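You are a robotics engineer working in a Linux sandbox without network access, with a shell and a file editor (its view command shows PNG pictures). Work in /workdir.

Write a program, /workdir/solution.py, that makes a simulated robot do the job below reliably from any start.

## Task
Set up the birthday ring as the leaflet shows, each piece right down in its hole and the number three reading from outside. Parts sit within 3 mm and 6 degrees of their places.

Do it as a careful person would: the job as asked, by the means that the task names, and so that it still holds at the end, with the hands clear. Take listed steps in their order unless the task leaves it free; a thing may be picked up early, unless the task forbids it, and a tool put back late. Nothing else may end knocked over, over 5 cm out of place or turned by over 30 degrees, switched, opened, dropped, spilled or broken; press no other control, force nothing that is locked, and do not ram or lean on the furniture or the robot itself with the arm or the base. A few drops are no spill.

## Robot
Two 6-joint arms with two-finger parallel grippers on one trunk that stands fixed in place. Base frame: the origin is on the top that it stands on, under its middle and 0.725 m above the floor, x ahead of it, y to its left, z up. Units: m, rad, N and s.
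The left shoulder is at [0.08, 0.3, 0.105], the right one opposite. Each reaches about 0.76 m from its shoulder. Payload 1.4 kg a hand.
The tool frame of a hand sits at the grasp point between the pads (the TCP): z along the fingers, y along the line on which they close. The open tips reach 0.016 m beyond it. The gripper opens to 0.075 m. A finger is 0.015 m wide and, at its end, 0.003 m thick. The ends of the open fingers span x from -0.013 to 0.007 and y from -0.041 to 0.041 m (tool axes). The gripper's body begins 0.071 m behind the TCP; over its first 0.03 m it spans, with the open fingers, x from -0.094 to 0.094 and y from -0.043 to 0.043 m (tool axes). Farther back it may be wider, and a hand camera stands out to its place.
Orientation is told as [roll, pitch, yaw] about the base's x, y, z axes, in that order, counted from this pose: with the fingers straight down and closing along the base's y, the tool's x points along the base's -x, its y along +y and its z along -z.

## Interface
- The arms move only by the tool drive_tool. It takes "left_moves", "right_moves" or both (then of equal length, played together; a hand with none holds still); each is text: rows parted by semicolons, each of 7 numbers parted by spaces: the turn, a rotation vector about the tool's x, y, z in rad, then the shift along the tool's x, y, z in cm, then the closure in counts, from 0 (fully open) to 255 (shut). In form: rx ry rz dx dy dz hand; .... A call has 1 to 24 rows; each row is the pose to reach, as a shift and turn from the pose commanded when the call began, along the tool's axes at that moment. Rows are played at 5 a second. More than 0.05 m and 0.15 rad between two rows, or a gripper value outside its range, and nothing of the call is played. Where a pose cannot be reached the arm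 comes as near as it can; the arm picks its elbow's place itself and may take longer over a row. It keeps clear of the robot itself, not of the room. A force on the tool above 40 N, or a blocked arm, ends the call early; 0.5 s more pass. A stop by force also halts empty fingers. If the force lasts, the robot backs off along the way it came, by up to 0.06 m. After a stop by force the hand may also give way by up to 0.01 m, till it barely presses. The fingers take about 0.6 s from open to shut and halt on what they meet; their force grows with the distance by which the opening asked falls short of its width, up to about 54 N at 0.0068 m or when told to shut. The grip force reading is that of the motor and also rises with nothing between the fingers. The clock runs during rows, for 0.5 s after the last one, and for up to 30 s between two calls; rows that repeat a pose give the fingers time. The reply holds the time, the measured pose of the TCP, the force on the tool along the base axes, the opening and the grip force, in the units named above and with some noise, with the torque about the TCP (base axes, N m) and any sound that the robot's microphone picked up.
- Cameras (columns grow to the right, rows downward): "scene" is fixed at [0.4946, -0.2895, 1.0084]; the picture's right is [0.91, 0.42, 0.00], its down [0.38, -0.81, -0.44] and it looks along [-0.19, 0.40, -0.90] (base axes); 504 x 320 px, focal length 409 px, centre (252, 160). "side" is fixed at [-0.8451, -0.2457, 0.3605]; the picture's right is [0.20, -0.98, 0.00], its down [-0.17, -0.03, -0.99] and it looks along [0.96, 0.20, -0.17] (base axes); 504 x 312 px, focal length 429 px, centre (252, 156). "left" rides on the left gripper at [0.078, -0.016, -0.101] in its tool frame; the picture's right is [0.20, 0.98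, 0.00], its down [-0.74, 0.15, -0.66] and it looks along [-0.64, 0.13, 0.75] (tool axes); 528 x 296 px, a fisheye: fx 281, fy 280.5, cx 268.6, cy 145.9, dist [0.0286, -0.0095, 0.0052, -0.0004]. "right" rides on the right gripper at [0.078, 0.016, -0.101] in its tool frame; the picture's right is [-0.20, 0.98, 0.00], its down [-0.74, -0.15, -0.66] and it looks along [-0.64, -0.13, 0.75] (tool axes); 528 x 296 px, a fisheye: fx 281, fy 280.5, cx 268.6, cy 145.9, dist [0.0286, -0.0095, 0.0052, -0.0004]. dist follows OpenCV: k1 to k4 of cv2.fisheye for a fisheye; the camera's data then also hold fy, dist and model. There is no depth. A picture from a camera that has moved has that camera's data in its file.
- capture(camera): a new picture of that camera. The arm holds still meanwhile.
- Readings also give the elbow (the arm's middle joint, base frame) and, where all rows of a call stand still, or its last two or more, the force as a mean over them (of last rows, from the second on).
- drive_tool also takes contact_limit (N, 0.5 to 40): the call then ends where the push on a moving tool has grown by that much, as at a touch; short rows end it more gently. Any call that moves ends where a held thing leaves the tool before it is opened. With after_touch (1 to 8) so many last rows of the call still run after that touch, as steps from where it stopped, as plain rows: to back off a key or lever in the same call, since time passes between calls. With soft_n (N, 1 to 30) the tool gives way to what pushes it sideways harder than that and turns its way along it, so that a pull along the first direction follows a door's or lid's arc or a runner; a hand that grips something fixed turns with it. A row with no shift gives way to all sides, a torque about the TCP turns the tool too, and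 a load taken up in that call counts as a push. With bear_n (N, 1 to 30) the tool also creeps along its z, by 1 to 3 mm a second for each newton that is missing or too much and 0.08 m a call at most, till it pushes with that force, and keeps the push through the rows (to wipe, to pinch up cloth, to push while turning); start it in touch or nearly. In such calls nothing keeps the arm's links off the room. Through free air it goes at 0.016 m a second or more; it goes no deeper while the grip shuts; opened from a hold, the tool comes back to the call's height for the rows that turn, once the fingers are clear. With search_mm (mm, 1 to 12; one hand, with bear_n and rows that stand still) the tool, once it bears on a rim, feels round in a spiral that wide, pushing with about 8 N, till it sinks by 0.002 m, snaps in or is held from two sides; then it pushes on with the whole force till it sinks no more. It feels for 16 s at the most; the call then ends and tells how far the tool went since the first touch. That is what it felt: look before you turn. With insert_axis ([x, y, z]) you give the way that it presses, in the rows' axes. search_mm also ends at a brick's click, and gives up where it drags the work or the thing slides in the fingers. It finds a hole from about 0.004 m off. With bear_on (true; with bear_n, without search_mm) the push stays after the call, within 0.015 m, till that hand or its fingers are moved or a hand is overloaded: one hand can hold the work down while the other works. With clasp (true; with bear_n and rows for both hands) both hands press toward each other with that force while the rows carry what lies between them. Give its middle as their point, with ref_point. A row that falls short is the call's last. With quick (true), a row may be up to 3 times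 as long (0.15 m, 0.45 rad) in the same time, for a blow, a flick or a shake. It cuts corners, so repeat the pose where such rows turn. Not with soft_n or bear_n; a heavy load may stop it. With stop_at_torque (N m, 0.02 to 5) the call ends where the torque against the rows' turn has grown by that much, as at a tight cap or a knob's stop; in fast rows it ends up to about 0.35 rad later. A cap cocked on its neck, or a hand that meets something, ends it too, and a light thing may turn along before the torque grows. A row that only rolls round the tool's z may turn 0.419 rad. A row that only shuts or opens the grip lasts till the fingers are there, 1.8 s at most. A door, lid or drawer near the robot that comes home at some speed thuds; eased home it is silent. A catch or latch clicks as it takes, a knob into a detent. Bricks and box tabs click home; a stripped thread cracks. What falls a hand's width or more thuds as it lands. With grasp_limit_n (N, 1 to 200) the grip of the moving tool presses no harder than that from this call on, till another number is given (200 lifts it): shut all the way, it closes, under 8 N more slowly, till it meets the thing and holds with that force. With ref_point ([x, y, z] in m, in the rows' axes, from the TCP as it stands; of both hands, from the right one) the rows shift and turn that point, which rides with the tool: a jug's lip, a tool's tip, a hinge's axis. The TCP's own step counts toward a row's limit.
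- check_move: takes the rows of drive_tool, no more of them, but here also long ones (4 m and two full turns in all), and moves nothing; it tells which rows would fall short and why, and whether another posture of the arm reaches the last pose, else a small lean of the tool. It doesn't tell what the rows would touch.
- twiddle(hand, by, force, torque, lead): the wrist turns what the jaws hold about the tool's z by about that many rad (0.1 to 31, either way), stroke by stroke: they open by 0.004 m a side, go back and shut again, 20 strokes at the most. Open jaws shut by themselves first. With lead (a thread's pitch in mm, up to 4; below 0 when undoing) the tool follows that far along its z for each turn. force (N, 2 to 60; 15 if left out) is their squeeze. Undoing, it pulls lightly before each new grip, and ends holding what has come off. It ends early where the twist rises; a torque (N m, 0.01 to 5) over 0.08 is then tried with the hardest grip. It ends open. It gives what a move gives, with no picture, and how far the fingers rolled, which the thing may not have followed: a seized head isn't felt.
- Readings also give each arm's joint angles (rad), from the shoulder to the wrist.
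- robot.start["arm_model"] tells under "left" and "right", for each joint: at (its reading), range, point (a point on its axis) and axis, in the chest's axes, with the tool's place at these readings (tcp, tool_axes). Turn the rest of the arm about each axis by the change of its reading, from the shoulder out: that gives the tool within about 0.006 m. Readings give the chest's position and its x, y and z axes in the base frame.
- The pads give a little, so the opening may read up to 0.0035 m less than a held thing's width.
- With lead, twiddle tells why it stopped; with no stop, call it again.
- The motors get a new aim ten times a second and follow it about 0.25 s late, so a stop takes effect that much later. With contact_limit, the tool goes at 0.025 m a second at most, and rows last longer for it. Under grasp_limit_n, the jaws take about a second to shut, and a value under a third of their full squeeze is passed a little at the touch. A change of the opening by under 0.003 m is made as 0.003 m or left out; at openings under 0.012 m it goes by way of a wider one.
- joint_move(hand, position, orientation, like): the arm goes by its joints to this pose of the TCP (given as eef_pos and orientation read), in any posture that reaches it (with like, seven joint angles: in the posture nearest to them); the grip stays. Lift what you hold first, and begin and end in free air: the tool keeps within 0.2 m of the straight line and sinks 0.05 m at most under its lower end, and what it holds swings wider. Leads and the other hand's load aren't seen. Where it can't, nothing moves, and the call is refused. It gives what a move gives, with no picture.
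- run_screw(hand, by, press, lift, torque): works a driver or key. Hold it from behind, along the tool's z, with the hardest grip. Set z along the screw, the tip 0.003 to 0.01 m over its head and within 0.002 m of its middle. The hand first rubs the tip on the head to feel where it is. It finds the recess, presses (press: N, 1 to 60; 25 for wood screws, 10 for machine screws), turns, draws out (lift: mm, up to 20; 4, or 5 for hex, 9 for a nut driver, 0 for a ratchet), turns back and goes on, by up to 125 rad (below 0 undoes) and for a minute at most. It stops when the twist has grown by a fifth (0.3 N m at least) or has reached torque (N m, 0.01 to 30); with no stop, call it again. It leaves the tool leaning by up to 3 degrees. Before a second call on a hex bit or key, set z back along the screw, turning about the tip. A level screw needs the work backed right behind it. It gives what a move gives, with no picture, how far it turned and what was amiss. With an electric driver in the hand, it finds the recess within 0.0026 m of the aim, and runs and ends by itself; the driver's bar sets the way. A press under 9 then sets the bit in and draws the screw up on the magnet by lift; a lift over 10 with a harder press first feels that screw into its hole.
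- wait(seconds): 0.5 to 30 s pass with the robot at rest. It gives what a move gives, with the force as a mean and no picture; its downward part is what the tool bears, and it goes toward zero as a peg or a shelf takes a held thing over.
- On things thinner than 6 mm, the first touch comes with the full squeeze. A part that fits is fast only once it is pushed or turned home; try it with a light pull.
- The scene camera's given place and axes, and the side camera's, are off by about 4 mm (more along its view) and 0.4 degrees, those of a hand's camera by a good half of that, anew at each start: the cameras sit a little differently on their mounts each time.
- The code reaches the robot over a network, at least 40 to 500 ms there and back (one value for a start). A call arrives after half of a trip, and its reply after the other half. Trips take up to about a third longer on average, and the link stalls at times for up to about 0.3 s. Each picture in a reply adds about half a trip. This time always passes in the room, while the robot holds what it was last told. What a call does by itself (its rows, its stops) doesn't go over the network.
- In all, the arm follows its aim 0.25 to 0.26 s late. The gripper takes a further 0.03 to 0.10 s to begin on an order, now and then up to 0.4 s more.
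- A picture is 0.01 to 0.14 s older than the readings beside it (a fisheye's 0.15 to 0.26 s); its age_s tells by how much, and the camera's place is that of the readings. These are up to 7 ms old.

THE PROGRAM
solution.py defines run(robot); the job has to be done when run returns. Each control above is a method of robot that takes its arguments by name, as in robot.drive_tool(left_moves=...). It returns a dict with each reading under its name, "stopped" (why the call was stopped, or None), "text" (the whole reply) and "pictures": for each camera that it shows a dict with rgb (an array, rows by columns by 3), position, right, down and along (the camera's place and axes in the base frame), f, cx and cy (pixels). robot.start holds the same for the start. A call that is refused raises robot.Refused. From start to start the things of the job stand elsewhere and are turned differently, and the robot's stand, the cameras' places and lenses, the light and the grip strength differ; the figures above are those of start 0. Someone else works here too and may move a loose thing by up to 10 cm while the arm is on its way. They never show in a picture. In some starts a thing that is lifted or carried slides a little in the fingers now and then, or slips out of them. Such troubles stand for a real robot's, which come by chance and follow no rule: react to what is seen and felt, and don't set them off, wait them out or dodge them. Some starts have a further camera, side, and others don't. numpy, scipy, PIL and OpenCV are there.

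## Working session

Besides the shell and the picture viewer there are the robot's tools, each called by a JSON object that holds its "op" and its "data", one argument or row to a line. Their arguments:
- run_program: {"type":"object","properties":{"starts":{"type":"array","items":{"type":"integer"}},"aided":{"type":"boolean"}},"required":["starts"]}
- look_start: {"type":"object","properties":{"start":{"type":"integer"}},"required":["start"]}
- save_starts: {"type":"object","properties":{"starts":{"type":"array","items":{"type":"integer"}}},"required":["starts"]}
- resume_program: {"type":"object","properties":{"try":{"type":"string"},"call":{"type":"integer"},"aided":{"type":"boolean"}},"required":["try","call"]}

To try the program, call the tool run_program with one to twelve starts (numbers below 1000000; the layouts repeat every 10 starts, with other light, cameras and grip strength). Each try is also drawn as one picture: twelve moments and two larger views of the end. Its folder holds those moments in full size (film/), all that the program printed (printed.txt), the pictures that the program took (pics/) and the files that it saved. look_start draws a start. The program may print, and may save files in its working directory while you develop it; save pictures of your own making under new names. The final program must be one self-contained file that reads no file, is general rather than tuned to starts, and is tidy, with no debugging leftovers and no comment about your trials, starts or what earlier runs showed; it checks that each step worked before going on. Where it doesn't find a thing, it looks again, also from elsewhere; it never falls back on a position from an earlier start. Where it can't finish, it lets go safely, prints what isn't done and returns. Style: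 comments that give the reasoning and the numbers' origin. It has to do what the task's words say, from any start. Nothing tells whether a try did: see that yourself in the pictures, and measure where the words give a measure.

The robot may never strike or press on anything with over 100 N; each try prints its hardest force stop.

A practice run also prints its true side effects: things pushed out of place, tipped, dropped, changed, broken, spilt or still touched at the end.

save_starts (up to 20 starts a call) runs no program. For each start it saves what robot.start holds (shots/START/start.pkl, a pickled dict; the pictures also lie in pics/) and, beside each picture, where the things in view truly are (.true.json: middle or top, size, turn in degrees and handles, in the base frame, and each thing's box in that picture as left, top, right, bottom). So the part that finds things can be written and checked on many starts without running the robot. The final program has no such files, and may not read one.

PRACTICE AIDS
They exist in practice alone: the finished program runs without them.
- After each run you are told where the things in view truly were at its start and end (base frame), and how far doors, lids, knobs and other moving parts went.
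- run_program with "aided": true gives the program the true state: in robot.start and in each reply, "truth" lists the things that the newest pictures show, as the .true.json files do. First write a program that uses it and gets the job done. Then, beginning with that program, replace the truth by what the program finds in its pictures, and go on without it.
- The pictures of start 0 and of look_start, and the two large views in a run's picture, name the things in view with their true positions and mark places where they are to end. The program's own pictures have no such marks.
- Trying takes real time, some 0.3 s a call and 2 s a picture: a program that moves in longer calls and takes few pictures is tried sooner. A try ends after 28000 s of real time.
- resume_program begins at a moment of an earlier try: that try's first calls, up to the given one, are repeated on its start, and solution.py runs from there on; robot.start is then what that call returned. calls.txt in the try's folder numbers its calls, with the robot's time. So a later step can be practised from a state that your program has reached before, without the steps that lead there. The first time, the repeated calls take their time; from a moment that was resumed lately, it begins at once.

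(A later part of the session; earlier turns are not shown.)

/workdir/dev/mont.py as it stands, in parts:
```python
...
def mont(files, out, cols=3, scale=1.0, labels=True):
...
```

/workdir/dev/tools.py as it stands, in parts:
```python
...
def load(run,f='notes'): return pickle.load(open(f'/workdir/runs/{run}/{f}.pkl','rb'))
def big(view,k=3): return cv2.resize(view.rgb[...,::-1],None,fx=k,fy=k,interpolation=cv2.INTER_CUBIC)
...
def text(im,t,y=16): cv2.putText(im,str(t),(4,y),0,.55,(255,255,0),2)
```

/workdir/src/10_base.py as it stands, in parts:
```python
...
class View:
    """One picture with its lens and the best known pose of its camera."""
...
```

```bash
cd /workdir && ls -la . src dev runs | head -100 && cat src/10_base.py src/20_ring.py
```

```text
.:
total 64
drwxr-xr-x  9 agent agent  4096 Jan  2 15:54 .
drwxr-xr-x 22 root  root   4096 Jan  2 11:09 ..
drwxr-xr-x  2 agent agent  4096 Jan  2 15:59 dev
drwxr-xr-x  2 agent agent  4096 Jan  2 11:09 pics
drwxr-xr-x 10 agent agent  4096 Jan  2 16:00 runs
drwxr-xr-x 20 agent agent  4096 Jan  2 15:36 shots
-rw-r--r--  1 agent agent 25755 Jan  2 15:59 solution.py
drwxr-xr-x  2 agent agent  4096 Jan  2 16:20 src
drwxr-xr-x  3 agent agent  4096 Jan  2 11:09 start0
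drwxr-xr-x  2 agent agent  4096 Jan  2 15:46 v

dev:
total 263028
drwxr-xr-x 2 agent agent      4096 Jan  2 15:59 .
drwxr-xr-x 9 agent agent      4096 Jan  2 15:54 ..
-rw-r--r-- 1 agent agent 241819041 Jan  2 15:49 V.pkl
-rw-r--r-- 1 agent agent      1286 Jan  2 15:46 a1.py
-rw-r--r-- 1 agent agent      1848 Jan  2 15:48 a2.py
-rw-r--r-- 1 agent agent      1266 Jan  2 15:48 a3.py
-rw-r--r-- 1 agent agent  27444896 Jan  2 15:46 all.pkl
-rw-r--r-- 1 agent agent       540 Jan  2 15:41 cam.py
-rw-r--r-- 1 agent agent       574 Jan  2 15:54 devlog.py
-rw-r--r-- 1 agent agent      1618 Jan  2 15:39 e1.py
-rw-r--r-- 1 agent agent      1534 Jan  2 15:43 e2.py
-rw-r--r-- 1 agent agent      1084 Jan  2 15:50 e3.py
-rw-r--r-- 1 agent agent      1621 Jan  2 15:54 e4.py
-rw-r--r-- 1 agent agent      3046 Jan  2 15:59 e5.py
-rw-r--r-- 1 agent agent      4492 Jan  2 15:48 fit.py
-rw-r--r-- 1 agent agent      3228 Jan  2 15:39 lib.py
-rw-r--r-- 1 agent agent       785 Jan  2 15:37 mont.py
-rw-r--r-- 1 agent agent       748 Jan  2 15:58 tools.py
-rw-r--r-- 1 agent agent      1340 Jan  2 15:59 truthcal.py

runs:
total 40
drwxr-xr-x 10 agent agent 4096 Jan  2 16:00 .
drwxr-xr-x  9 agent agent 4096 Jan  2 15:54 ..
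drwxr-xr-x  3 agent agent 4096 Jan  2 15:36 002_start1
drwxr-xr-x  4 agent agent 4096 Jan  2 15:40 003_start0
drwxr-xr-x  4 agent agent 4096 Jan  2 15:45 004_start1
drwxr-xr-x  4 agent agent 4096 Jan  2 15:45 004_start2
drwxr-xr-x  4 agent agent 4096 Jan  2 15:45 004_start4
drwxr-xr-x  4 agent agent 4096 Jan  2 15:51 005_start1
drwxr-xr-x  4 agent agent 4096 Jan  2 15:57 006_start1
drwxr-xr-x  4 agent agent 4096 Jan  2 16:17 007_start1

src:
total 44
drwxr-xr-x 2 agent agent 4096 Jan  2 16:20 .
drwxr-xr-x 9 agent agent 4096 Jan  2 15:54 ..
-rw-r--r-- 1 agent agent 7628 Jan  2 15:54 10_base.py
-rw-r--r-- 1 agent agent 3337 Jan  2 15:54 20_ring.py
-rw-r--r-- 1 agent agent 4258 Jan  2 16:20 25_shapes.py
-rw-r--r-- 1 agent agent  863 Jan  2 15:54 30_hand.py
-rw-r--r-- 1 agent agent 8967 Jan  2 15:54 40_arm.py
import cv2
import numpy as np
from scipy.spatial.transform import Rotation

UP = np.array([0.0, 0.0, 1.0])
deg = np.radians


class Trouble(Exception):
    """A step did not work; the text says what was seen or felt."""


# ---------------------------------------------------------------- geometry

def rot(vector):
    return cv2.Rodrigues(np.asarray(vector, float))[0]


def rotvec(matrix):
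    return Rotation.from_matrix(matrix).as_rotvec()


def unit(v):
    return v / np.maximum(np.linalg.norm(v, axis=-1, keepdims=True), 1e-12)


def wrap(angle, period=2 * np.pi):
    return (angle + period / 2) % period - period / 2


def heading(angle):
    return np.array([np.cos(angle), np.sin(angle), 0.0])


def bearing(v):
    return np.arctan2(v[1], v[0])


def frame(position, axes=np.eye(3)):
    pose = np.eye(4)
    pose[:3, :3], pose[:3, 3] = axes, position
    return pose


def inv(pose):
    return frame(-pose[:3, :3].T @ pose[:3, 3], pose[:3, :3].T)


def apply(pose, points):
    return points @ pose[:3, :3].T + pose[:3, 3]


def nudge(step):
    """A small motion from its six numbers: the shift, then the turn."""
    return frame(step[:3], rot(step[3:]))


def gap(start, end):
    """The six numbers that lead from one pose to another, in the first one's axes."""
    between = inv(start) @ end
    return np.r_[between[:3, 3], rotvec(between[:3, :3])]


def shifted(pose, by):
    return frame(by) @ pose


def upright(position, yaw=0.0):
    return frame(position, rot(yaw * UP))


def lean(pose):
    """The angle between a pose's z and the vertical."""
    return np.arccos(np.clip(pose[2, 2], -1, 1))


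FINGERS_DOWN = np.diag([-1.0, 1.0, -1.0])


def hand_pose(position, yaw, tilt):
    """Fingers down and swung forward by tilt; forward is yaw, the camera is behind."""
    return frame(position, rot(yaw * UP) @ rot([0, -tilt, 0]) @ FINGERS_DOWN)


# ---------------------------------------------------------------- pictures

class View:
    """One picture with its lens and the best known pose of its camera."""

    def __init__(self, picture):
        self.lens = picture
        axes = np.array([picture["right"], picture["down"], picture["along"]]).T
        self.pose = frame(picture["position"], Rotation.from_matrix(axes).as_matrix())
        self.rgb = np.ascontiguousarray(picture["rgb"])
        self.height, self.width = self.rgb.shape[:2]
        # A lens blurs light, not grey values: edges keep their place only in linear light.
        self.light = cv2.GaussianBlur((self.rgb / np.float32(255)) ** 2.2, (0, 0), 0.6)
        self.free = np.ones((self.height, self.width), bool)     # not hidden by the hand
        self.fisheye = picture.get("model") == "fisheye"
        self.focal = np.array([picture["f"], picture.get("fy", picture["f"])])
        self.centre = np.array([picture["cx"], picture["cy"]]) - 0.5

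    def bend(self, angle):
        k, square = self.lens["dist"], angle * angle
        return angle * (1 + square * (k[0] + square * (k[1] + square * (k[2] + square * k[3]))))

    def pixel(self, local):
        """Pixels of points given in the camera's own axes."""
        if self.fisheye:
            radius = np.maximum(np.hypot(local[..., 0], local[..., 1]), 1e-9)
            scale = self.bend(np.minimum(np.arctan2(radius, local[..., 2]), 1.6)) / radius
        else:
            scale = 1 / np.maximum(local[..., 2], 1e-3)
        return local[..., :2] * scale[..., None] * self.focal + self.centre

    def project(self, points):
        return self.pixel(apply(inv(self.pose), points))

    def on_level(self, pixels, height):
        """Where the rays through these pixels meet a level plane."""
        flat = (np.asarray(pixels, float) - self.centre) / self.focal
        if self.fisheye:
            radius = np.maximum(np.linalg.norm(flat, axis=-1, keepdims=True), 1e-9)
            angle = radius.copy()
            for _ in range(4):
                angle += radius - self.bend(angle)
            ray = np.concatenate([flat / radius * np.sin(angle), np.cos(angle)], -1)
        else:
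            ray = np.concatenate([flat, np.ones_like(flat[..., :1])], -1)
        ray = ray @ self.pose[:3, :3].T
        eye = self.pose[:3, 3]
        return eye + ray * (height - eye[2]) / np.minimum(ray[..., 2:], -1e-3)

    def shows(self, pixels, free=None):
        column, row = np.round(pixels[..., 0]).astype(int), np.round(pixels[..., 1]).astype(int)
        inside = (column > 1) & (column < self.width - 2) & (row > 1) & (row < self.height - 2)
        free = self.free if free is None else free
        return inside & free[row.clip(0, self.height - 1), column.clip(0, self.width - 1)]


def sample(image, pixels):
    """Bilinear values of a picture at a two-dimensional array of pixels."""
    return cv2.remap(image, pixels.astype(np.float32), None, cv2.INTER_LINEAR,
                     borderMode=cv2.BORDER_REPLICATE)


def hull_mask(view, pixel_sets, grow=0):
    """The pixels that the convex hulls of these point sets cover."""
    mask = np.zeros((view.height, view.width), np.uint8)
    for pixels in pixel_sets:
        hull = cv2.convexHull(np.round(pixels.clip(-2000, 2000) * 16).astype(np.int32))
        cv2.fillConvexPoly(mask, hull, 1, shift=4)
    if grow:
        mask = cv2.dilate(mask, cv2.getStructuringElement(cv2.MORPH_ELLIPSE, (2 * grow + 1,) * 2))
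    return mask > 0


def profiles(view, pixels, normals, reach):
    """Colours across an outline, at half-pixel steps from inside to outside."""
    steps = np.arange(-reach - 1.5, reach + 1.51, 0.5)
    line = pixels[:, None] + steps[None, :, None] * normals[:, None]
    along = np.c_[-normals[:, 1], normals[:, 0]][:, None] * 0.7
    return steps, sum(sample(view.light, line + k * along) for k in (-1, 0, 1)) / 3


def peak(steps, strength, rank=None):
    """Place (to a fraction of a step) and height of each row's best local maximum."""
    middle = strength[:, 1:-1]
    is_peak = (middle >= strength[:, :-2]) & (middle >= strength[:, 2:])
    rank = middle if rank is None else rank[:, 1:-1]
    best = np.argmax(np.where(is_peak, rank, -np.inf), axis=1)
    rows = np.arange(len(best))
    a, b, c = (strength[rows, best + k] for k in range(3))
    fraction = np.clip(0.5 * (a - c) / np.minimum(a - 2 * b + c, -1e-9), -1, 1)
    return steps[best + 1] + 0.5 * fraction, np.where(is_peak[rows, best], b, 0.0)


# Edge errors run along an outline together, so an edge point counts as this uncertain (px),
# about three times its own scatter.
EDGE_NOISE = 0.6


def fit_to_edges(view, pose, points, edges, normals, prior, stiffness, tolerance):
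    """Move a body's pose (camera axes) till its outline points lie on the edges found.

    The prior pose pulls with the given 6 x 6 information. Gives the pose, what the edges
    alone tell about it (information) and the remaining distances in pixels.
    """
    def distances(at):
        return np.sum((view.pixel(apply(at, points)) - edges) * normals, axis=1)

    information = np.zeros((6, 6))
    for _ in range(4):
        miss = distances(pose)
        slope = np.array([distances(pose @ nudge(1e-5 * e)) - miss for e in np.eye(6)]).T / 1e-5
        weight = 1 / (1 + (miss / tolerance) ** 2) / max(EDGE_NOISE, tolerance) ** 2
        information = slope.T @ (slope * weight[:, None])
        pull = slope.T @ (weight * miss) + stiffness @ gap(prior, pose)
        pose = pose @ nudge(-np.linalg.solve(information + stiffness, pull))
    return pose, information, distances(pose)


def spread(*sigmas):
    """Information matrix of independent uncertainties."""
    return np.diag(1 / np.array(sigmas, float) ** 2)


# ---------------------------------------------------------------- the ring
# Measured from close pictures (m). The ring's frame lies on the table under its middle,
# with hole 0 on its x axis and the numbers running anticlockwise.

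RING_OUTER, RING_INNER, RING_TOP, RING_BEVEL = 0.112, 0.058, 0.019, 0.003
HOLE_CIRCLE, HOLE_RADIUS = 0.085, 0.0085


def hole_frame(number):
    """A hole's mouth in the ring's frame; its x points out of the ring."""
    angle = number * np.pi / 3
    return upright(HOLE_CIRCLE * heading(angle) + RING_TOP * UP, angle)


def circle(count):
    angle = np.arange(count) * 2 * np.pi / count
    return np.c_[np.cos(angle), np.sin(angle), np.zeros(count)]


def ring_outline(eye, holes):
    """Edge points of the top face as seen from eye, their normals out of the wood, and
    which of them belong to holes."""
    outer, inner, small = circle(180), circle(120), circle(24)
    rim = RING_OUTER * outer + RING_TOP * UP
    # The 45 degree bevel shows its lower edge, unless the view over it is flatter than that.
    steep = np.sum((rim - eye) * outer, axis=1) < eye[2] - RING_TOP
    rim -= RING_BEVEL * np.where(steep[:, None], UP, outer)
    points = [rim, RING_INNER * inner + RING_TOP * UP]
    points += [hole_frame(n)[:3, 3] + HOLE_RADIUS * small for n in holes]
    normals = np.vstack([outer, -inner] + [-small] * len(holes))
    return np.vstack(points), normals, np.arange(len(normals)) >= len(outer) + len(inner)


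def image_normals(view, pose, points, normals):
    """Pixels of points on level edges, and the edges' normals in the picture."""
    pixels = view.pixel(apply(pose, points))
    along = unit(view.pixel(apply(pose, points + 1e-4 * np.cross(normals, UP))) - pixels)
    across = np.c_[-along[:, 1], along[:, 0]]
    outward = view.pixel(apply(pose, points + 1e-4 * normals)) - pixels
    return pixels, across * np.sign(np.sum(outward * across, axis=1))[:, None]


def fit_ring(view, guess, holes, free, reaches=(8, 5, 3, 2, 2)):
    """The ring's pose in the camera's axes, its information, and the share of the outline
    in view that lies on edges."""
    pose = guess
    for reach in reaches:
        points, normals, in_hole = ring_outline(inv(pose)[:3, 3], holes)
        pixels, across = image_normals(view, pose, points, normals)
        seen = view.shows(pixels, free)
        if seen.sum() < 40:
            return guess, np.zeros((6, 6)), 0.0
        points, pixels, across, in_hole = points[seen], pixels[seen], across[seen], in_hole[seen]
        steps, colours = profiles(view, pixels, across, reach)
        change = (colours[:, 4:] - colours[:, :-4]) / (colours.mean(axis=1, keepdims=True) + 0.05)
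        # Holes are darker than the wood. The rims may be as bright as the table, but are redder.
        darker, redder = -change.mean(axis=2), change[..., 2] - change[..., 0]
        offset, strength = peak(steps[2:-2], np.where(in_hole[:, None], darker, np.hypot(darker, 2 * redder)))
        edges = pixels + offset[:, None] * across
        found = (strength > 0.12) & view.shows(edges, free)
        pose, information, miss = fit_to_edges(
            view, pose, points[found], edges[found], across[found],
            guess, spread(*[0.02] * 3, *[0.06] * 3), max(0.3, reach / 5))
    return pose, information, np.sum(np.abs(miss) < 0.8) / len(points)
```

```bash
cd /workdir && cat src/25_shapes.py src/30_hand.py src/40_arm.py
```

```text
# ---------------------------------------------------------------- the pieces
# Shapes measured from close pictures (mm). A piece's frame has its origin in the middle of its
# foot and z along its axis. Each is a union of convex parts.

def turned(*profile):
    """A convex part from (radius, height) pairs."""
    return np.vstack([radius * circle(40) + height * UP for radius, height in profile]) / 1000


def bent_rod(middle, bend, first, last, radius):
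    """Convex stretches of a round rod bent in the x-z plane, between two angles (degrees)."""
    section, rims = circle(20) * radius, []
    for angle in deg(np.linspace(first, last, 11)):
        outward = np.array([np.cos(angle), 0, np.sin(angle)])
        rims.append([middle[0], 0, middle[1]] + (bend + section[:, :1]) * outward + section[:, 1:2] * [0, 1, 0])
    return [np.vstack(pair) / 1000 for pair in zip(rims, rims[1:])]


class Shape:
    """coloured: the parts in the piece's own colour; plain: the others."""

    def __init__(self, coloured, plain=(), mouth=None):
        self.parts = list(coloured) + list(plain)
        self.coloured = len(coloured)
        self.mouth = mouth
        self.height = max(part[:, 2].max() for part in self.parts)
        self.radius = max(np.hypot(*part[:, :2].T).max() for part in self.parts)
        self.middle = np.mean([part.mean(axis=0) for part in coloured], axis=0)

    def mask(self, view, pose, grow=0, coloured_only=False):
        parts = self.parts[:self.coloured] if coloured_only else self.parts
        return hull_mask(view, [view.pixel(apply(pose, part)) for part in parts], grow)

    def outline(self, view, pose, spacing=1.5):
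        """Points of the silhouette (piece's axes), their pixels, outward normals in the picture
        and the part of each; -1 marks the rim of the dark mouth."""
        parts = list(self.parts)
        if self.mouth is not None and inv(pose)[2, 3] > self.height + 0.03:
            parts.append(self.mouth)
        hulls, found = [], []
        for index, part in enumerate(parts):
            local = apply(pose, part)
            flat = (local[:, :2] / np.maximum(local[:, 2:], 0.01) * view.focal[0]).astype(np.float32)
            loop = cv2.convexHull(flat, returnPoints=False).ravel()
            loop = np.r_[loop, loop[0]]
            sides = np.diff(flat[loop], axis=0)
            run = np.r_[0, np.cumsum(np.linalg.norm(sides, axis=1))]
            at = np.arange(0.3, run[-1], spacing)
            side = np.searchsorted(run, at) - 1
            share = ((at - run[side]) / (run[side + 1] - run[side]))[:, None]
            first, second = part[loop[side]], part[loop[side + 1]]
            found.append((first + share * (second - first), unit(second - first),
                          flat[loop[side]] + share * sides[side], np.full(len(at), index)))
            outward = unit(np.c_[sides[:, 1], -sides[:, 0]])
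            hulls.append((outward, np.sum(outward * flat[loop[:-1]], axis=1)))
        points, along, flat, owner = (np.concatenate(x) for x in zip(*found))
        keep = np.ones(len(points), bool)
        for index, (outward, limit) in enumerate(hulls[:len(self.parts)]):
            keep &= (owner == index) | (owner == len(self.parts)) | ((flat @ outward.T - limit).max(axis=1) > 0.02)
        points, along, owner = points[keep], along[keep], owner[keep]
        pixels = view.pixel(apply(pose, points))
        along = unit(view.pixel(apply(pose, points + 1e-4 * along)) - pixels)
        return points, pixels, np.c_[along[:, 1], -along[:, 0]], np.where(owner == len(self.parts), -1, owner)


PEG = turned((8, 0), (8, 16))
HOLDER = Shape([turned((8, 0), (8, 15.5)), turned((16, 15.5), (16, 17)), turned((8.5, 17), (8.5, 29))],
               mouth=turned((6.4, 29)))
CANDLE = Shape([turned((6, 0), (6, 82), (2.5, 89))])
TREE = Shape([turned((18, 16), (18, 27), (11, 33)), turned((14.3, 33), (14.3, 44), (8, 51)),
              turned((10.3, 51), (10.3, 61), (2, 69))], [PEG])
TOADSTOOL = Shape([turned((17.5, 41), (17.5, 50), (14, 57), (8, 61.5), (1, 63))],
                  [PEG, turned((9, 16), (8, 41))])
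# The three reads the right way from its -y side.
THREE = Shape(bent_rod((0, 34), 13, -170, 100, 5.2) + bent_rod((0, 59), 11.5, -100, 150, 5.2), [PEG])


# ---------------------------------------------------------------- the hand's own shape

def finger_corners(opening, side):
    """Corners of one finger (side is +1 or -1) in the tool's axes, from the tip to the rail."""
    corners = []
    for z, front, back, thickness in ((0.016, -0.008, 0.007, 0.003), (-0.062, -0.07, 0.008, 0.028),
                                      (-0.075, -0.07, 0.008, 0.028)):
        corners += [[x, side * (opening / 2 + y), z] for x in (front, back) for y in (0, thickness)]
    return np.array(corners)


def hand_mask(view, mount, opening):
    rail = np.array([[x, y, z] for x in (-0.09, 0.0) for y in np.linspace(-0.07, 0.07, 9) for z in (-0.066, -0.1)])
    parts = [finger_corners(opening, 1), finger_corners(opening, -1), rail]
    return hull_mask(view, [view.pixel(apply(inv(mount), part)) for part in parts], grow=5)


# ---------------------------------------------------------------- an arm

JOINTS = [0, 1, 3, 4, 5, 6]          # the third entry of the seven is a dummy
FULL_OPENING = 0.075
ROWS_PER_CALL = 24


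class Chain:
    """Kinematics from robot.start["arm_model"]."""

    def __init__(self, model, chest):
        self.home = np.array(model["at"])[JOINTS]
        self.low, self.high = np.array(model["range"])[JOINTS].T
        self.points = np.array(model["point"])[JOINTS] + chest
        self.axes = unit(np.array(model["axis"])[JOINTS])
        self.tool = frame(np.array(model["tcp"]) + chest,
                          Rotation.from_matrix(np.array(model["tool_axes"]).T).as_matrix())

    def forward(self, angles):
        """The tool's pose, and a point on each joint with its axis."""
        moved, points, axes = np.eye(4), [], []
        for point, axis, turn in zip(self.points, self.axes, angles - self.home):
            points.append(apply(moved, point))
            axes.append(moved[:3, :3] @ axis)
            turned = rot(axis * turn)
            moved = moved @ frame(point - turned @ point, turned)
        return moved @ self.tool, np.array(points), np.array(axes)

    def solve(self, goal, angles=None, margin=0.0):
        """Joint angles for a tool pose, that far from their limits, or None."""
        if angles is None:
            angles = self.home.copy()
            turn = bearing(goal[:3, 3] - self.points[0]) - bearing(self.points[5] - self.points[0])
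            angles[0] += self.axes[0, 2] * wrap(turn)
        for _ in range(30):
            pose, points, axes = self.forward(angles)
            error = np.r_[goal[:3, 3] - pose[:3, 3],
                          0.3 * cv2.Rodrigues(goal[:3, :3] @ pose[:3, :3].T)[0].ravel()]
            if np.linalg.norm(error) < 2e-5:
                return angles
            slope = np.vstack([np.cross(axes, pose[:3, 3] - points).T, 0.3 * axes.T])
            step = np.linalg.solve(slope.T @ slope + 2e-5 * np.eye(6), slope.T @ error)
            step *= min(1.0, 0.5 / np.abs(step).max())
            angles = np.clip(angles + step, self.low + margin, self.high - margin)
        return None


class Arm:
    """Moves a hand by true poses. The readings are off by the joints' zeros, their sag and the
    camera's seat; these are learnt from every sight of the ring, which lies level on the table."""

    # Expected sizes: six joint zeros (rad), sag of shoulder, elbow and wrist (rad per m of
    # overhang), the camera's shift (m) and turn (rad) on its mount.
    ERROR_SIZES = np.r_[deg([0.5, 1, 1, 2, 2, 2.5]), [0.03] * 3, [0.002] * 3, [deg(0.3)] * 3]

    def __init__(self, robot, side):
        self.robot, self.side = robot, side
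        self.reply = robot.start
        self.chain = Chain(robot.start["arm_model"][side], np.array(robot.start["chest position"]))
        self.base = self.chain.points[0] * [1, 1, 0]
        self.command = self.read_pose()
        self.closure = 0
        self.errors = np.zeros(len(self.ERROR_SIZES))
        self.sights = []
        self.read_mount = inv(self.command) @ View(robot.start["pictures"][side]).pose

    def reading(self, name):
        return np.array(self.reply[f"{self.side}_{name}"])

    def read_pose(self):
        axes = Rotation.from_euler("xyz", self.reading("orientation")).as_matrix() @ FINGERS_DOWN
        return frame(self.reading("eef_pos"), axes)

    def angles(self):
        return self.reading("joint angles")[JOINTS]

    def opening(self):
        return float(self.reading("gripper_width"))

    def correction(self, angles, errors=None):
        """From the tool's pose as read to its true pose, in the tool's axes."""
        errors = self.errors if errors is None else errors
        pose, points, axes = self.chain.forward(angles)
        overhang = np.cross(points[5] - points[1:4], -UP) @ axes[1]
        true_angles = angles + errors[:6] + np.r_[0, errors[6:9] * overhang, 0, 0]
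        return inv(pose) @ self.chain.forward(true_angles)[0]

    def mount(self, errors=None):
        """The camera's pose in the tool's axes."""
        return self.read_mount @ nudge((self.errors if errors is None else errors)[9:])

    def pose(self):
        return self.read_pose() @ self.correction(self.angles())

    def as_read(self, pose):
        """What the readings will show when the tool truly has this pose."""
        angles = self.chain.solve(pose, self.angles())
        return pose @ inv(self.correction(self.angles() if angles is None else angles))

    def learn(self, view, ring_in_camera, information, placing):
        """Add a sight of the ring and fit the errors anew. Sights with the same placing number
        saw the ring in the same place. Gives the ring's pose."""
        # Play in the gears, which the motors don't see, is about 0.8 mm and 0.2 degrees.
        noise = np.linalg.inv(information + spread(*[0.1] * 6)) + np.diag(np.r_[[8e-4] * 3, [deg(0.2)] * 3] ** 2)
        weight = np.linalg.cholesky(np.linalg.inv(noise)).T
        self.sights.append((view.read_tool, view.angles, ring_in_camera, weight, placing))
        del self.sights[3:-21]          # the first ones are the most varied; the last ones fit best

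        def seen(sight, errors):
            return sight[0] @ self.correction(sight[1], errors) @ self.mount(errors) @ sight[2]

        count = len(self.errors)
        places = {}
        for sight in self.sights:
            ring = seen(sight, self.errors)
            places[sight[4]] = np.r_[ring[:2, 3], bearing(ring[:, 0])]
        order = list(places)

        def misses(values):
            parts = [values[:count] / self.ERROR_SIZES]
            for sight in self.sights:
                x, y, yaw = values[count + 3 * order.index(sight[4]):][:3]
                parts.append(sight[3] @ gap(upright([x, y, 0], yaw), seen(sight, values[:count])))
            return np.concatenate(parts)

        values = np.concatenate([self.errors] + list(places.values()))
        miss = misses(values)
        slope = np.array([misses(values + 1e-5 * e) - miss for e in np.eye(len(values))]).T / 1e-5
        for _ in range(3):
            values = values - np.linalg.lstsq(slope, miss, rcond=None)[0]
            miss = misses(values)
        self.errors = values[:count]
        view.pose = view.read_tool @ self.correction(view.angles) @ self.mount()
        x, y, yaw = values[count + 3 * order.index(placing):][:3]
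        return upright([x, y, 0], yaw)

    def look(self):
        view = View(self.robot.capture(camera=self.side)["pictures"][self.side])
        view.read_tool, view.angles = view.pose @ inv(self.read_mount), self.angles()
        view.pose = view.read_tool @ self.correction(view.angles) @ self.mount()
        view.free = ~hand_mask(view, self.mount(), self.opening())
        return view

    def play(self, commands, closure=None, **options):
        """Send poses (as read) to the drive. Gives the reason if it was stopped."""
        self.closure = self.closure if closure is None else closure
        for first in range(0, len(commands), ROWS_PER_CALL):
            part = commands[first:first + ROWS_PER_CALL]
            steps = [gap(self.command, pose) for pose in part]
            rows = "; ".join("%.5f %.5f %.5f %.4f %.4f %.4f %d" % (*s[3:], *100 * s[:3], self.closure)
                             for s in steps)
            self.reply = self.robot.drive_tool(**{self.side + "_moves": rows}, **options)
            self.command = part[-1]
            if self.reply["stopped"]:
                self.command = self.read_pose()
                return self.reply["stopped"]
        return None

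    def line(self, start, end, speed):
        """Rows along a straight line, at a share of the greatest speed allowed."""
        step = gap(start, end)
        rows = max(np.linalg.norm(step[:3]) / 0.048, np.linalg.norm(step[3:]) / 0.14) / speed
        rows = max(1, int(np.ceil(rows)))
        return [start @ nudge(step * k / rows) for k in range(1, rows + 1)]

    def move(self, *poses, speed=0.8, rest=1, closure=None, **options):
        commands = [self.command]
        for pose in poses:
            commands += self.line(commands[-1], self.as_read(pose), speed)
        return self.play(commands[1:] + commands[-1:] * rest, closure, **options)

    def settle(self, goal, within=0.0006, tries=5):
        """Friction leaves the tool millimetres off its command: aim off till the readings fit."""
        wanted = self.as_read(goal)
        for _ in range(tries):
            error = gap(self.read_pose(), wanted)
            if np.linalg.norm(error[:3]) < within and np.linalg.norm(error[3:]) < deg(0.8):
                break
            self.play(self.line(self.command, self.command @ nudge(error * [0.8, 0.8, 0.8, 0.5, 0.5, 0.5]), 0.5)[-1:] * 2)

    def grip(self, opening, **options):
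        closure = int(round(255 * (1 - opening / FULL_OPENING)))
        return self.play([self.command] * 3, closure, **options)
```

```bash
cd /workdir && cat dev/devlog.py dev/truthcal.py dev/e5.py dev/tools.py dev/mont.py
```

```text
# ---- development only
import pickle, os, time
class Spy:
    def __init__(s,robot):
        s.r=robot; s.start=robot.start; s.Refused=robot.Refused; s.log=[('start',{},robot.start)]; s.truth=robot.start.get('truth')
    def __getattr__(s,name):
        f=getattr(s.r,name)
        def call(**kw):
            rep=f(**kw); s.log.append((name,kw,rep))
            if rep.get('truth'): s.truth=rep['truth']
            return rep
        return call
    def save(s): pickle.dump(s.log,open('log.pkl','wb'))
    def things(s,n): return [t for t in s.truth if n in t['name']]

def true_ring(S):
    t=[t for t in S.truth if t['name']=='birthday ring'][0]
    return upright([*t['centre'][:2],0],deg(t['yaw']-90))
def coarse_ring(view,ring):
    c=ring[:3,3]+RING_TOP*UP; yaw=bearing(ring[:,0])
    g=np.arange(-.15,.15,.001); X,Y=np.meshgrid(g,g); uv=view.project(np.dstack([X+c[0],Y+c[1],0*X+c[2]]))
    im=np.log(sample(view.light.mean(2),uv)+.003)/2.2; ok=view.shows(uv)
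    bh=cv2.GaussianBlur(np.minimum(cv2.morphologyEx(im,cv2.MORPH_BLACKHAT,np.ones((21,21))),1)*ok,(0,0),3); best=(-1,)
    for dy in deg(np.arange(-8,8.1,2)):
        S=0
        for i in range(6):
            a=yaw+dy+i*np.pi/3; u,v=int(round(150+85*np.cos(a))),int(round(150+85*np.sin(a))); S=S+bh[v-30:v+31,u-30:u+31]
        j=np.unravel_index(np.argmax(S),S.shape)
        if S[j]>best[0]: best=(S[j],dy,np.array([j[1]-30,j[0]-30,0])*.001)
    return upright(ring[:3,3]+best[2],yaw+best[1])
def calibrate(S,A):
    for dy,tilt,z,ahead in [(0,15,.15,.1),(-60,5,.13,.06),(45,8,.14,.07),(0,0,.08,.04)]:
        c=true_ring(S)[:3,3]; yaw=bearing(c-A.base)+deg(dy)
        A.move(hand_pose(c-ahead*heading(yaw)+z*UP,yaw,deg(tilt)),rest=2); v=A.look()
        g=coarse_ring(v,true_ring(S)); pose,info,share=fit_ring(v,inv(v.pose)@g,range(6),v.free)
        ring=A.learn(v,pose,info,tuple(true_ring(S)[:2,3]))
    return ring@inv(true_ring(S))

def run(robot):
    np.set_printoptions(precision=1,suppress=True,linewidth=170)
    S=Spy(robot); A=Arm(S,'left'); notes=[]; rng=np.random.default_rng(1)
    try:
        A.move(hand_pose(A.pose()[:3,3]+[-.03,0,.03],0,.3))
        W=calibrate(S,A)
        def look(tag):
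            v=A.look(); notes.append((tag,v.lens,inv(W)@v.pose,A.mount(),A.opening(),S.truth)); return v
        def high(z=.15):
            here=A.pose(); A.move(hand_pose(np.r_[here[:2,3],z],bearing(-here[:,0]),max(.25,np.arccos(-here[2,2]))))
        for name,k,z,dy,tilt,hole,H in [('holder',2,.038,25,12,1,.029),('holder',1,.038,25,15,3,.029),('holder',0,.038,25,20,5,.029),('fir',0,.056,-30,10,2,.069),('toad',0,.058,-30,10,4,.063),('three',0,.065,-48,5,0,.076),('red b',0,.05,0,20,1,.092),('yellow',0,.05,0,22,3,.092),('blue',0,.05,0,22,5,.092)]:
            th=lambda:S.things(name)[k]
            t=th(); c=apply(W,np.r_[t['centre'][:2],z]); yaw=bearing(c-A.base)+deg(dy)
            if name=='three': yaw=deg(t['yaw'])+bearing(W[:,0])
            G=hand_pose(c,yaw,deg(tilt)); 
            if name=='holder': G=shifted(G,-.011*np.sin(deg(tilt))*heading(yaw))
            up=lambda h:shifted(G,h*UP)
            high(.13); A.move(shifted(up(.065),-.03*heading(yaw)),rest=2,closure=80); look(name+' far')
            A.move(up(.03),speed=.4); A.settle(up(.03),.001); A.move(up(.0),speed=.2); A.settle(G); look(name+' at')
            A.grip(0); look(name+' gripped')
            A.move(up(.03),speed=.2,rest=2); look(name+' lifted'); print(name,A.opening(),th()['tilt'])
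            high(.13)
            foot=lambda:np.array(th()['centre'])-H/2*UP
            target=(true_ring(S)@hole_frame(hole))[:3,3]+(.0135 if H>.09 else 0)*UP
            yaw2=bearing(target-A.base) if name!='three' else bearing(true_ring(S)[:,0])-np.pi/2
            P=hand_pose(target+(z-.005+.03)*UP,yaw2,deg(tilt)); A.move(shifted(P,.04*UP),P,rest=2); look(name+' over')
            a=rng.uniform(0,7); off=.0015*heading(a)
            for h in (.008,.003,.003):
                P=shifted(A.pose(),target+off+h*UP-foot()); P[:3,:3]=hand_pose(c,yaw2,deg(tilt))[:3,:3]; A.move(P,speed=.2); A.settle(P); look(name+' hover')
            print(' hover',(foot()-target)*1e3,th()['tilt']); p0=A.pose(); r0=true_ring(S); t0=A.reply['time']
            ax=A.command[:3,:3].T@-UP
            st=A.play([A.command]*2,bear_n=10,search_mm=4,insert_axis=[round(float(x),4) for x in ax])
            print(' ->',st,'|',[l for l in A.reply['text'].split('\n') if not l.startswith(('left','right','chest','time'))],round(A.reply['time']-t0,1))
            look(name+' in'); print(' in',(foot()-target)*1e3,th()['tilt'],'moved',(A.pose()-p0)[:3,3]*1e3,'ring',gap(r0,true_ring(S))*1e3,A.reading('ft_force'))
            A.command=A.read_pose()
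            A.grip(min(.075,A.opening()+.02)); A.move(shifted(A.pose(),.06*UP),speed=.3); look(name+' back'); print(' end',(foot()-target)*1e3,th()['tilt'],th()['yaw'],th()['foot_top_z'])
    finally:
        S.save(); pickle.dump(notes,open('notes.pkl','wb'))
import pickle, cv2, numpy as np, sys, glob
sys.path.insert(0,'/workdir/dev')
from mont import mont
for _f in sorted(glob.glob('/workdir/src/*.py')): exec(compile(open(_f).read(),_f,'exec'))
np.set_printoptions(precision=2,suppress=True,linewidth=170)
def bgr(p): return p['rgb'][...,::-1].copy()
def load(run,f='notes'): return pickle.load(open(f'/workdir/runs/{run}/{f}.pkl','rb'))
def big(view,k=3): return cv2.resize(view.rgb[...,::-1],None,fx=k,fy=k,interpolation=cv2.INTER_CUBIC)
def dots(im,uv,k=3,col=(255,255,0),r=0):
    for u in np.asarray(uv).reshape(-1,2):
        if np.all(np.abs(u)<3000): cv2.circle(im,tuple(np.round((u+.5)*k-.5).astype(int).tolist()),r,col,-1)
def text(im,t,y=16): cv2.putText(im,str(t),(4,y),0,.55,(255,255,0),2)
import cv2, numpy as np, sys
def mont(files, out, cols=3, scale=1.0, labels=True):
    ims=[]
    for f in files:
        im=cv2.imread(f) if isinstance(f,str) else f
        if im is None: im=np.zeros((296,504,3),np.uint8)
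        im=cv2.resize(im,None,fx=scale,fy=scale,interpolation=cv2.INTER_CUBIC)
        if labels and isinstance(f,str): cv2.putText(im,f[-32:],(3,14),0,0.45,(255,255,0),1)
        ims.append(im)
    H=max(i.shape[0] for i in ims); W=max(i.shape[1] for i in ims)
    rows=(len(ims)+cols-1)//cols
    M=np.zeros((rows*H,cols*W,3),np.uint8)
    for k,i in enumerate(ims):
        M[k//cols*H:k//cols*H+i.shape[0],k%cols*W:k%cols*W+i.shape[1]]=i
    cv2.imwrite(out,M)
if __name__=='__main__':
    mont(sys.argv[4:],sys.argv[1],int(sys.argv[2]),float(sys.argv[3]))
```

View /workdir/start0/pics/000_scene.png

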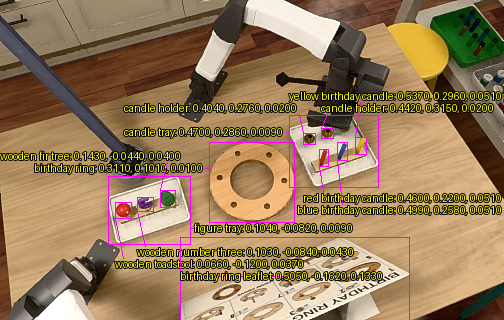

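```bash
cd /workdir && ls runs/007_start1 runs/007_start1/film; cat runs/007_start1/printed.txt | head -80; python3 -c "
import json;print(json.dumps(json.load(open('shots/1/pics/000_scene.true.json')))[:5000])"; ls shots/1/pics
```

```text
runs/007_start1:
calls.txt
film
film.png
log.pkl
notes.pkl
pics
printed.txt
solution.py

runs/007_start1/film:
00_0s.png
01_25s.png
02_46s.png
03_80s.png
04_102s.png
05_140s.png
06_176s.png
07_229s.png
08_315s.png
09_381s.png
10_471s.png
11_554s.png
holder 0.0281 1
 hover [-1.3 -1.2  3.5] 1
 -> None | ['the left tool went since the first touch: [-0.0001, -0.0002, 0.0]'] 17.9
 in [-4.3  0.8  0.5] 0 moved [-2.3  2.4 -4.4] ring [0. 0. 0. 0. 0. 0.] [-2.7  1.6 10. ]
 end [ 4.7 -2.2 -4.5] 40 -109.0 [0.007, 0.05]
holder 0.0285 4
 hover [1.4 1.1 2.5] 3
 -> None | ['the left tool went since the first touch: [-0.0004, -0.0003, -0.0005]'] 17.4
 in [-0.6  2.1  0.5] 2 moved [-2.2  2.1 -4.3] ring [0. 0. 0. 0. 0. 0.] [-1.8  0.4 11.1]
 end [-1.6 -6.9 -4.5] 45 -126.0 [0.004, 0.054]
holder 0.0285 3
 hover [1.9 1.1 2.5] 2
 -> None | ['the left tool went since the first touch: [0.0001, 0.0004, -0.0004]'] 17.3
 in [0.9 1.1 0.5] 4 moved [-2.2  2.  -3.6] ring [0. 0. 0. 0. 0. 0.] [ 1.6 -0.9  9.4]
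 end [-4.1 -3.9 -4.5] 27 -85.0 [0.006, 0.052]
fir 0.0274 1
 hover [1.1 0.9 3.5] 1
 -> None | ['the left tool went since the first touch: [-0.0001, 0.0001, -0.0002]'] 17.7
 in [0.1 2.9 0.5] 1 moved [-1.6  1.5 -4.9] ring [0. 0. 0. 0. 0. 0.] [-3.6  3.9  8. ]
 end [  1.1 -56.1 -37.5] 102 66.0 [-0.013, 0.045]
toad 0.0344 0
 hover [0.3 0.2 3.5] 1
 -> None | ['the left tool went since the first touch: [-0.0002, 0.0, -0.0004]'] 17.7
 in [-2.7  2.2  0.5] 0 moved [-2.8  0.9 -5.5] ring [0. 0. 0. 0. 0. 0.] [-4.4  2.1  8.6]
 end [115.3 -56.8 -35.5] 76 -84.0 [-0.011, 0.041]
three 0.0096 12
 hover [-0.4  0.9  3. ] 9
 -> None | ['the left tool went since the first touch: [0.0, 0.0001, -0.0002]'] 17.5
 in [-1.4  0.9  0. ] 9 moved [-0.9  1.1 -4.3] ring [0. 0. 0. 0. 0. 0.] [1.4 0.3 8.4]
 end [  8.6  54.9 -50. ] 93 -79.0 [-0.004, 0.018]
red b 0.0111 1
 hover [ 5.7 -8.2  5.5] 14
 -> stopped in row 2 (left hand): it sank and bears again, or is held from two sides; the commanded pose is now the measured one | ['the left tool went since the first touch: [-0.0058, 0.0208, -0.0192]', 'stopped in row 2 (left hand): it sank and bears again, or is held from two sides; the commanded pose is now the measured one'] 5.2
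 in [ -0.3  11.8 -14.5] 17 moved [ -6.   19.  -15.4] ring [0. 0. 0. 0. 0. 0.] [-1.  -0.3  2.8]
 end [ 94.7  27.8 -72.5] 90 -151.0 [-0.001, 0.013]
yellow 0.0107 2
 hover [-3.6  2.1  3.5] 8
 -> stopped in row 2 (left hand): it sank and bears again, or is held from two sides; the commanded pose is now the measured one | ['the left tool went since the first touch: [-0.0061, -0.0026, -0.0068]', 'stopped in row 2 (left hand): it sank and bears again, or is held from two sides; the commanded pose is now the measured one'] 13.6
 in [-11.6   1.1 -14.5] 22 moved [ -9.2  -0.4 -19.2] ring [0. 0. 0. 0. 0. 0.] [ 3.6 -2.9  5.1]
 end [ -25.6 -102.9  -72.5] 90 69.0 [-0.001, 0.014]
blue 0.0107 1
 hover [-2.5 -2.4  2.5] 1
 -> None | ['the left tool went since the first touch: [0.0001, 0.0005, -0.0001]'] 18.3
 in [ -0.5  -2.4 -13.5] 3 moved [  0.4   0.3 -17.1] ring [0. 0. 0. 0. 0. 0.] [-4.7  0.9 10. ]
 end [ -0.5  -3.4 -13.5] 1 -60.0 [0.019, 0.111]
{"time_s": 0.0, "things": [{"name": "birthday ring", "centre": [0.308, 0.127, 0.01], "size": [0.224, 0.223, 0.019], "yaw": -140.0, "tilt": 0, "foot_top_z": [0.0, 0.019], "box": [242, 120, 309, 186]}, {"name": "candle holder", "centre": [0.515, 0.388, 0.02], "size": [0.032, 0.032, 0.029], "yaw": -45.0, "tilt": 0, "foot_top_z": [0.005, 0.034], "box": [318, 239, 328, 249]}, {"name": "red birthday candle", "centre": [0.496, 0.255, 0.051], "size": [0.012, 0.012, 0.092], "yaw": -45.0, "tilt": 0, "foot_top_z": [0.005, 0.097]}, {"name": "candle holder", "centre": [0.477, 0.35, 0.02], "size": [0.032, 0.032, 0.029], "yaw": -45.0, "tilt": 0, "foot_top_z": [0.005, 0.034], "box": [313, 223, 322, 233]}, {"name": "yellow birthday candle", "centre": [0.572, 0.332, 0.051], "size": [0.012, 0.012, 0.092], "yaw": -45.0, "tilt": 0, "foot_top_z": [0.005, 0.097]}, {"name":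 "candle holder", "centre": [0.439, 0.312, 0.02], "size": [0.032, 0.032, 0.029], "yaw": -45.0, "tilt": 0, "foot_top_z": [0.005, 0.034]}, {"name": "blue birthday candle", "centre": [0.534, 0.293, 0.051], "size": [0.012, 0.012, 0.092], "yaw": -45.0, "tilt": 0, "foot_top_z": [0.005, 0.097]}, {"name": "wooden number three", "centre": [0.137, -0.047, 0.043], "size": [0.036, 0.016, 0.076], "yaw": -135.0, "tilt": 0, "foot_top_z": [0.005, 0.081], "box": [248, 78, 254, 90]}, {"name": "wooden fir tree", "centre": [0.176, -0.008, 0.04], "size": [0.036, 0.036, 0.069], "yaw": -135.0, "tilt": 0, "foot_top_z": [0.005, 0.074], "box": [251, 93, 261, 106]}, {"name": "wooden toadstool", "centre": [0.1, -0.084, 0.037], "size": [0.036, 0.036, 0.063], "yaw": -135.0, "tilt": 0, "foot_top_z": [0.005, 0.068], "box": [240, 65, 251, 77]}, {"name": "candle tray", "centre": [0.506, 0.322, 0.009], "size": [0.19, 0.19, 0.017], "yaw": -135.0, "tilt": 0, "foot_top_z": [0.0, 0.017], "box": [267, 208, 343, 271]}, {"name": "birthday ring leaflet", "centre": [0.487, -0.151, 0.133], "size": [0.42, 0.193, 0.265], "yaw": -133.0, "tilt": 0, "foot_top_z": [0.0, 0.265], "box": [119, 82, 225, 235]}, {"name": "figure tray", "centre": [0.138, -0.046, 0.009], "size": [0.19, 0.13, 0.017], "yaw": -135.0, "tilt": 0, "foot_top_z": [0.0, 0.017], "box": [225, 60, 277, 119]}]}
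000_left.json
000_left.png
000_left.true.json
000_right.json
000_right.png
000_right.true.json
000_scene.json
000_scene.png
000_scene.true.json
000_side.json
000_side.png
000_side.true.json
```

```bash
cd /workdir && cat > /tmp/a.py <<'E'
exec(open('dev/tools.py').read())
N=load('007_start1')
print([ (i,n[0]) for i,n in enumerate(N)])
ims=[]
for i,n in enumerate(N):
    if n[0].endswith(' in') and len(ims)<9:
        v=View(N[i-1][1]); im=big(v,1); text(im,f'{i-1} '+N[i-1][0]); ims.append(im)
mont(ims,'v/a.png',3,1.2)
E
python3 /tmp/a.py
```

```text
[(0, 'holder far'), (1, 'holder at'), (2, 'holder gripped'), (3, 'holder lifted'), (4, 'holder over'), (5, 'holder hover'), (6, 'holder hover'), (7, 'holder hover'), (8, 'holder in'), (9, 'holder back'), (10, 'holder far'), (11, 'holder at'), (12, 'holder gripped'), (13, 'holder lifted'), (14, 'holder over'), (15, 'holder hover'), (16, 'holder hover'), (17, 'holder hover'), (18, 'holder in'), (19, 'holder back'), (20, 'holder far'), (21, 'holder at'), (22, 'holder gripped'), (23, 'holder lifted'), (24, 'holder over'), (25, 'holder hover'), (26, 'holder hover'), (27, 'holder hover'), (28, 'holder in'), (29, 'holder back'), (30, 'fir far'), (31, 'fir at'), (32, 'fir gripped'), (33, 'fir lifted'), (34, 'fir over'), (35, 'fir hover'), (36, 'fir hover'), (37, 'fir hover'), (38, 'fir in'), (39, 'fir back'), (40, 'toad far'), (41, 'toad at'), (42, 'toad gripped'), (43, 'toad lifted'), (44, 'toad over'), (45, 'toad hover'), (46, 'toad hover'), (47, 'toad hover'), (48, 'toad in'), (49, 'toad back'), (50, 'three far'), (51, 'three at'), (52, 'three gripped'), (53, 'three lifted'), (54, 'three over'), (55, 'three hover'), (56, 'three hover'), (57, 'three hover'), (58, 'three in'), (59, 'three back'), (60, 'red b far'), (61, 'red b at'),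 (62, 'red b gripped'), (63, 'red b lifted'), (64, 'red b over'), (65, 'red b hover'), (66, 'red b hover'), (67, 'red b hover'), (68, 'red b in'), (69, 'red b back'), (70, 'yellow far'), (71, 'yellow at'), (72, 'yellow gripped'), (73, 'yellow lifted'), (74, 'yellow over'), (75, 'yellow hover'), (76, 'yellow hover'), (77, 'yellow hover'), (78, 'yellow in'), (79, 'yellow back'), (80, 'blue far'), (81, 'blue at'), (82, 'blue gripped'), (83, 'blue lifted'), (84, 'blue over'), (85, 'blue hover'), (86, 'blue hover'), (87, 'blue hover'), (88, 'blue in'), (89, 'blue back')]
```

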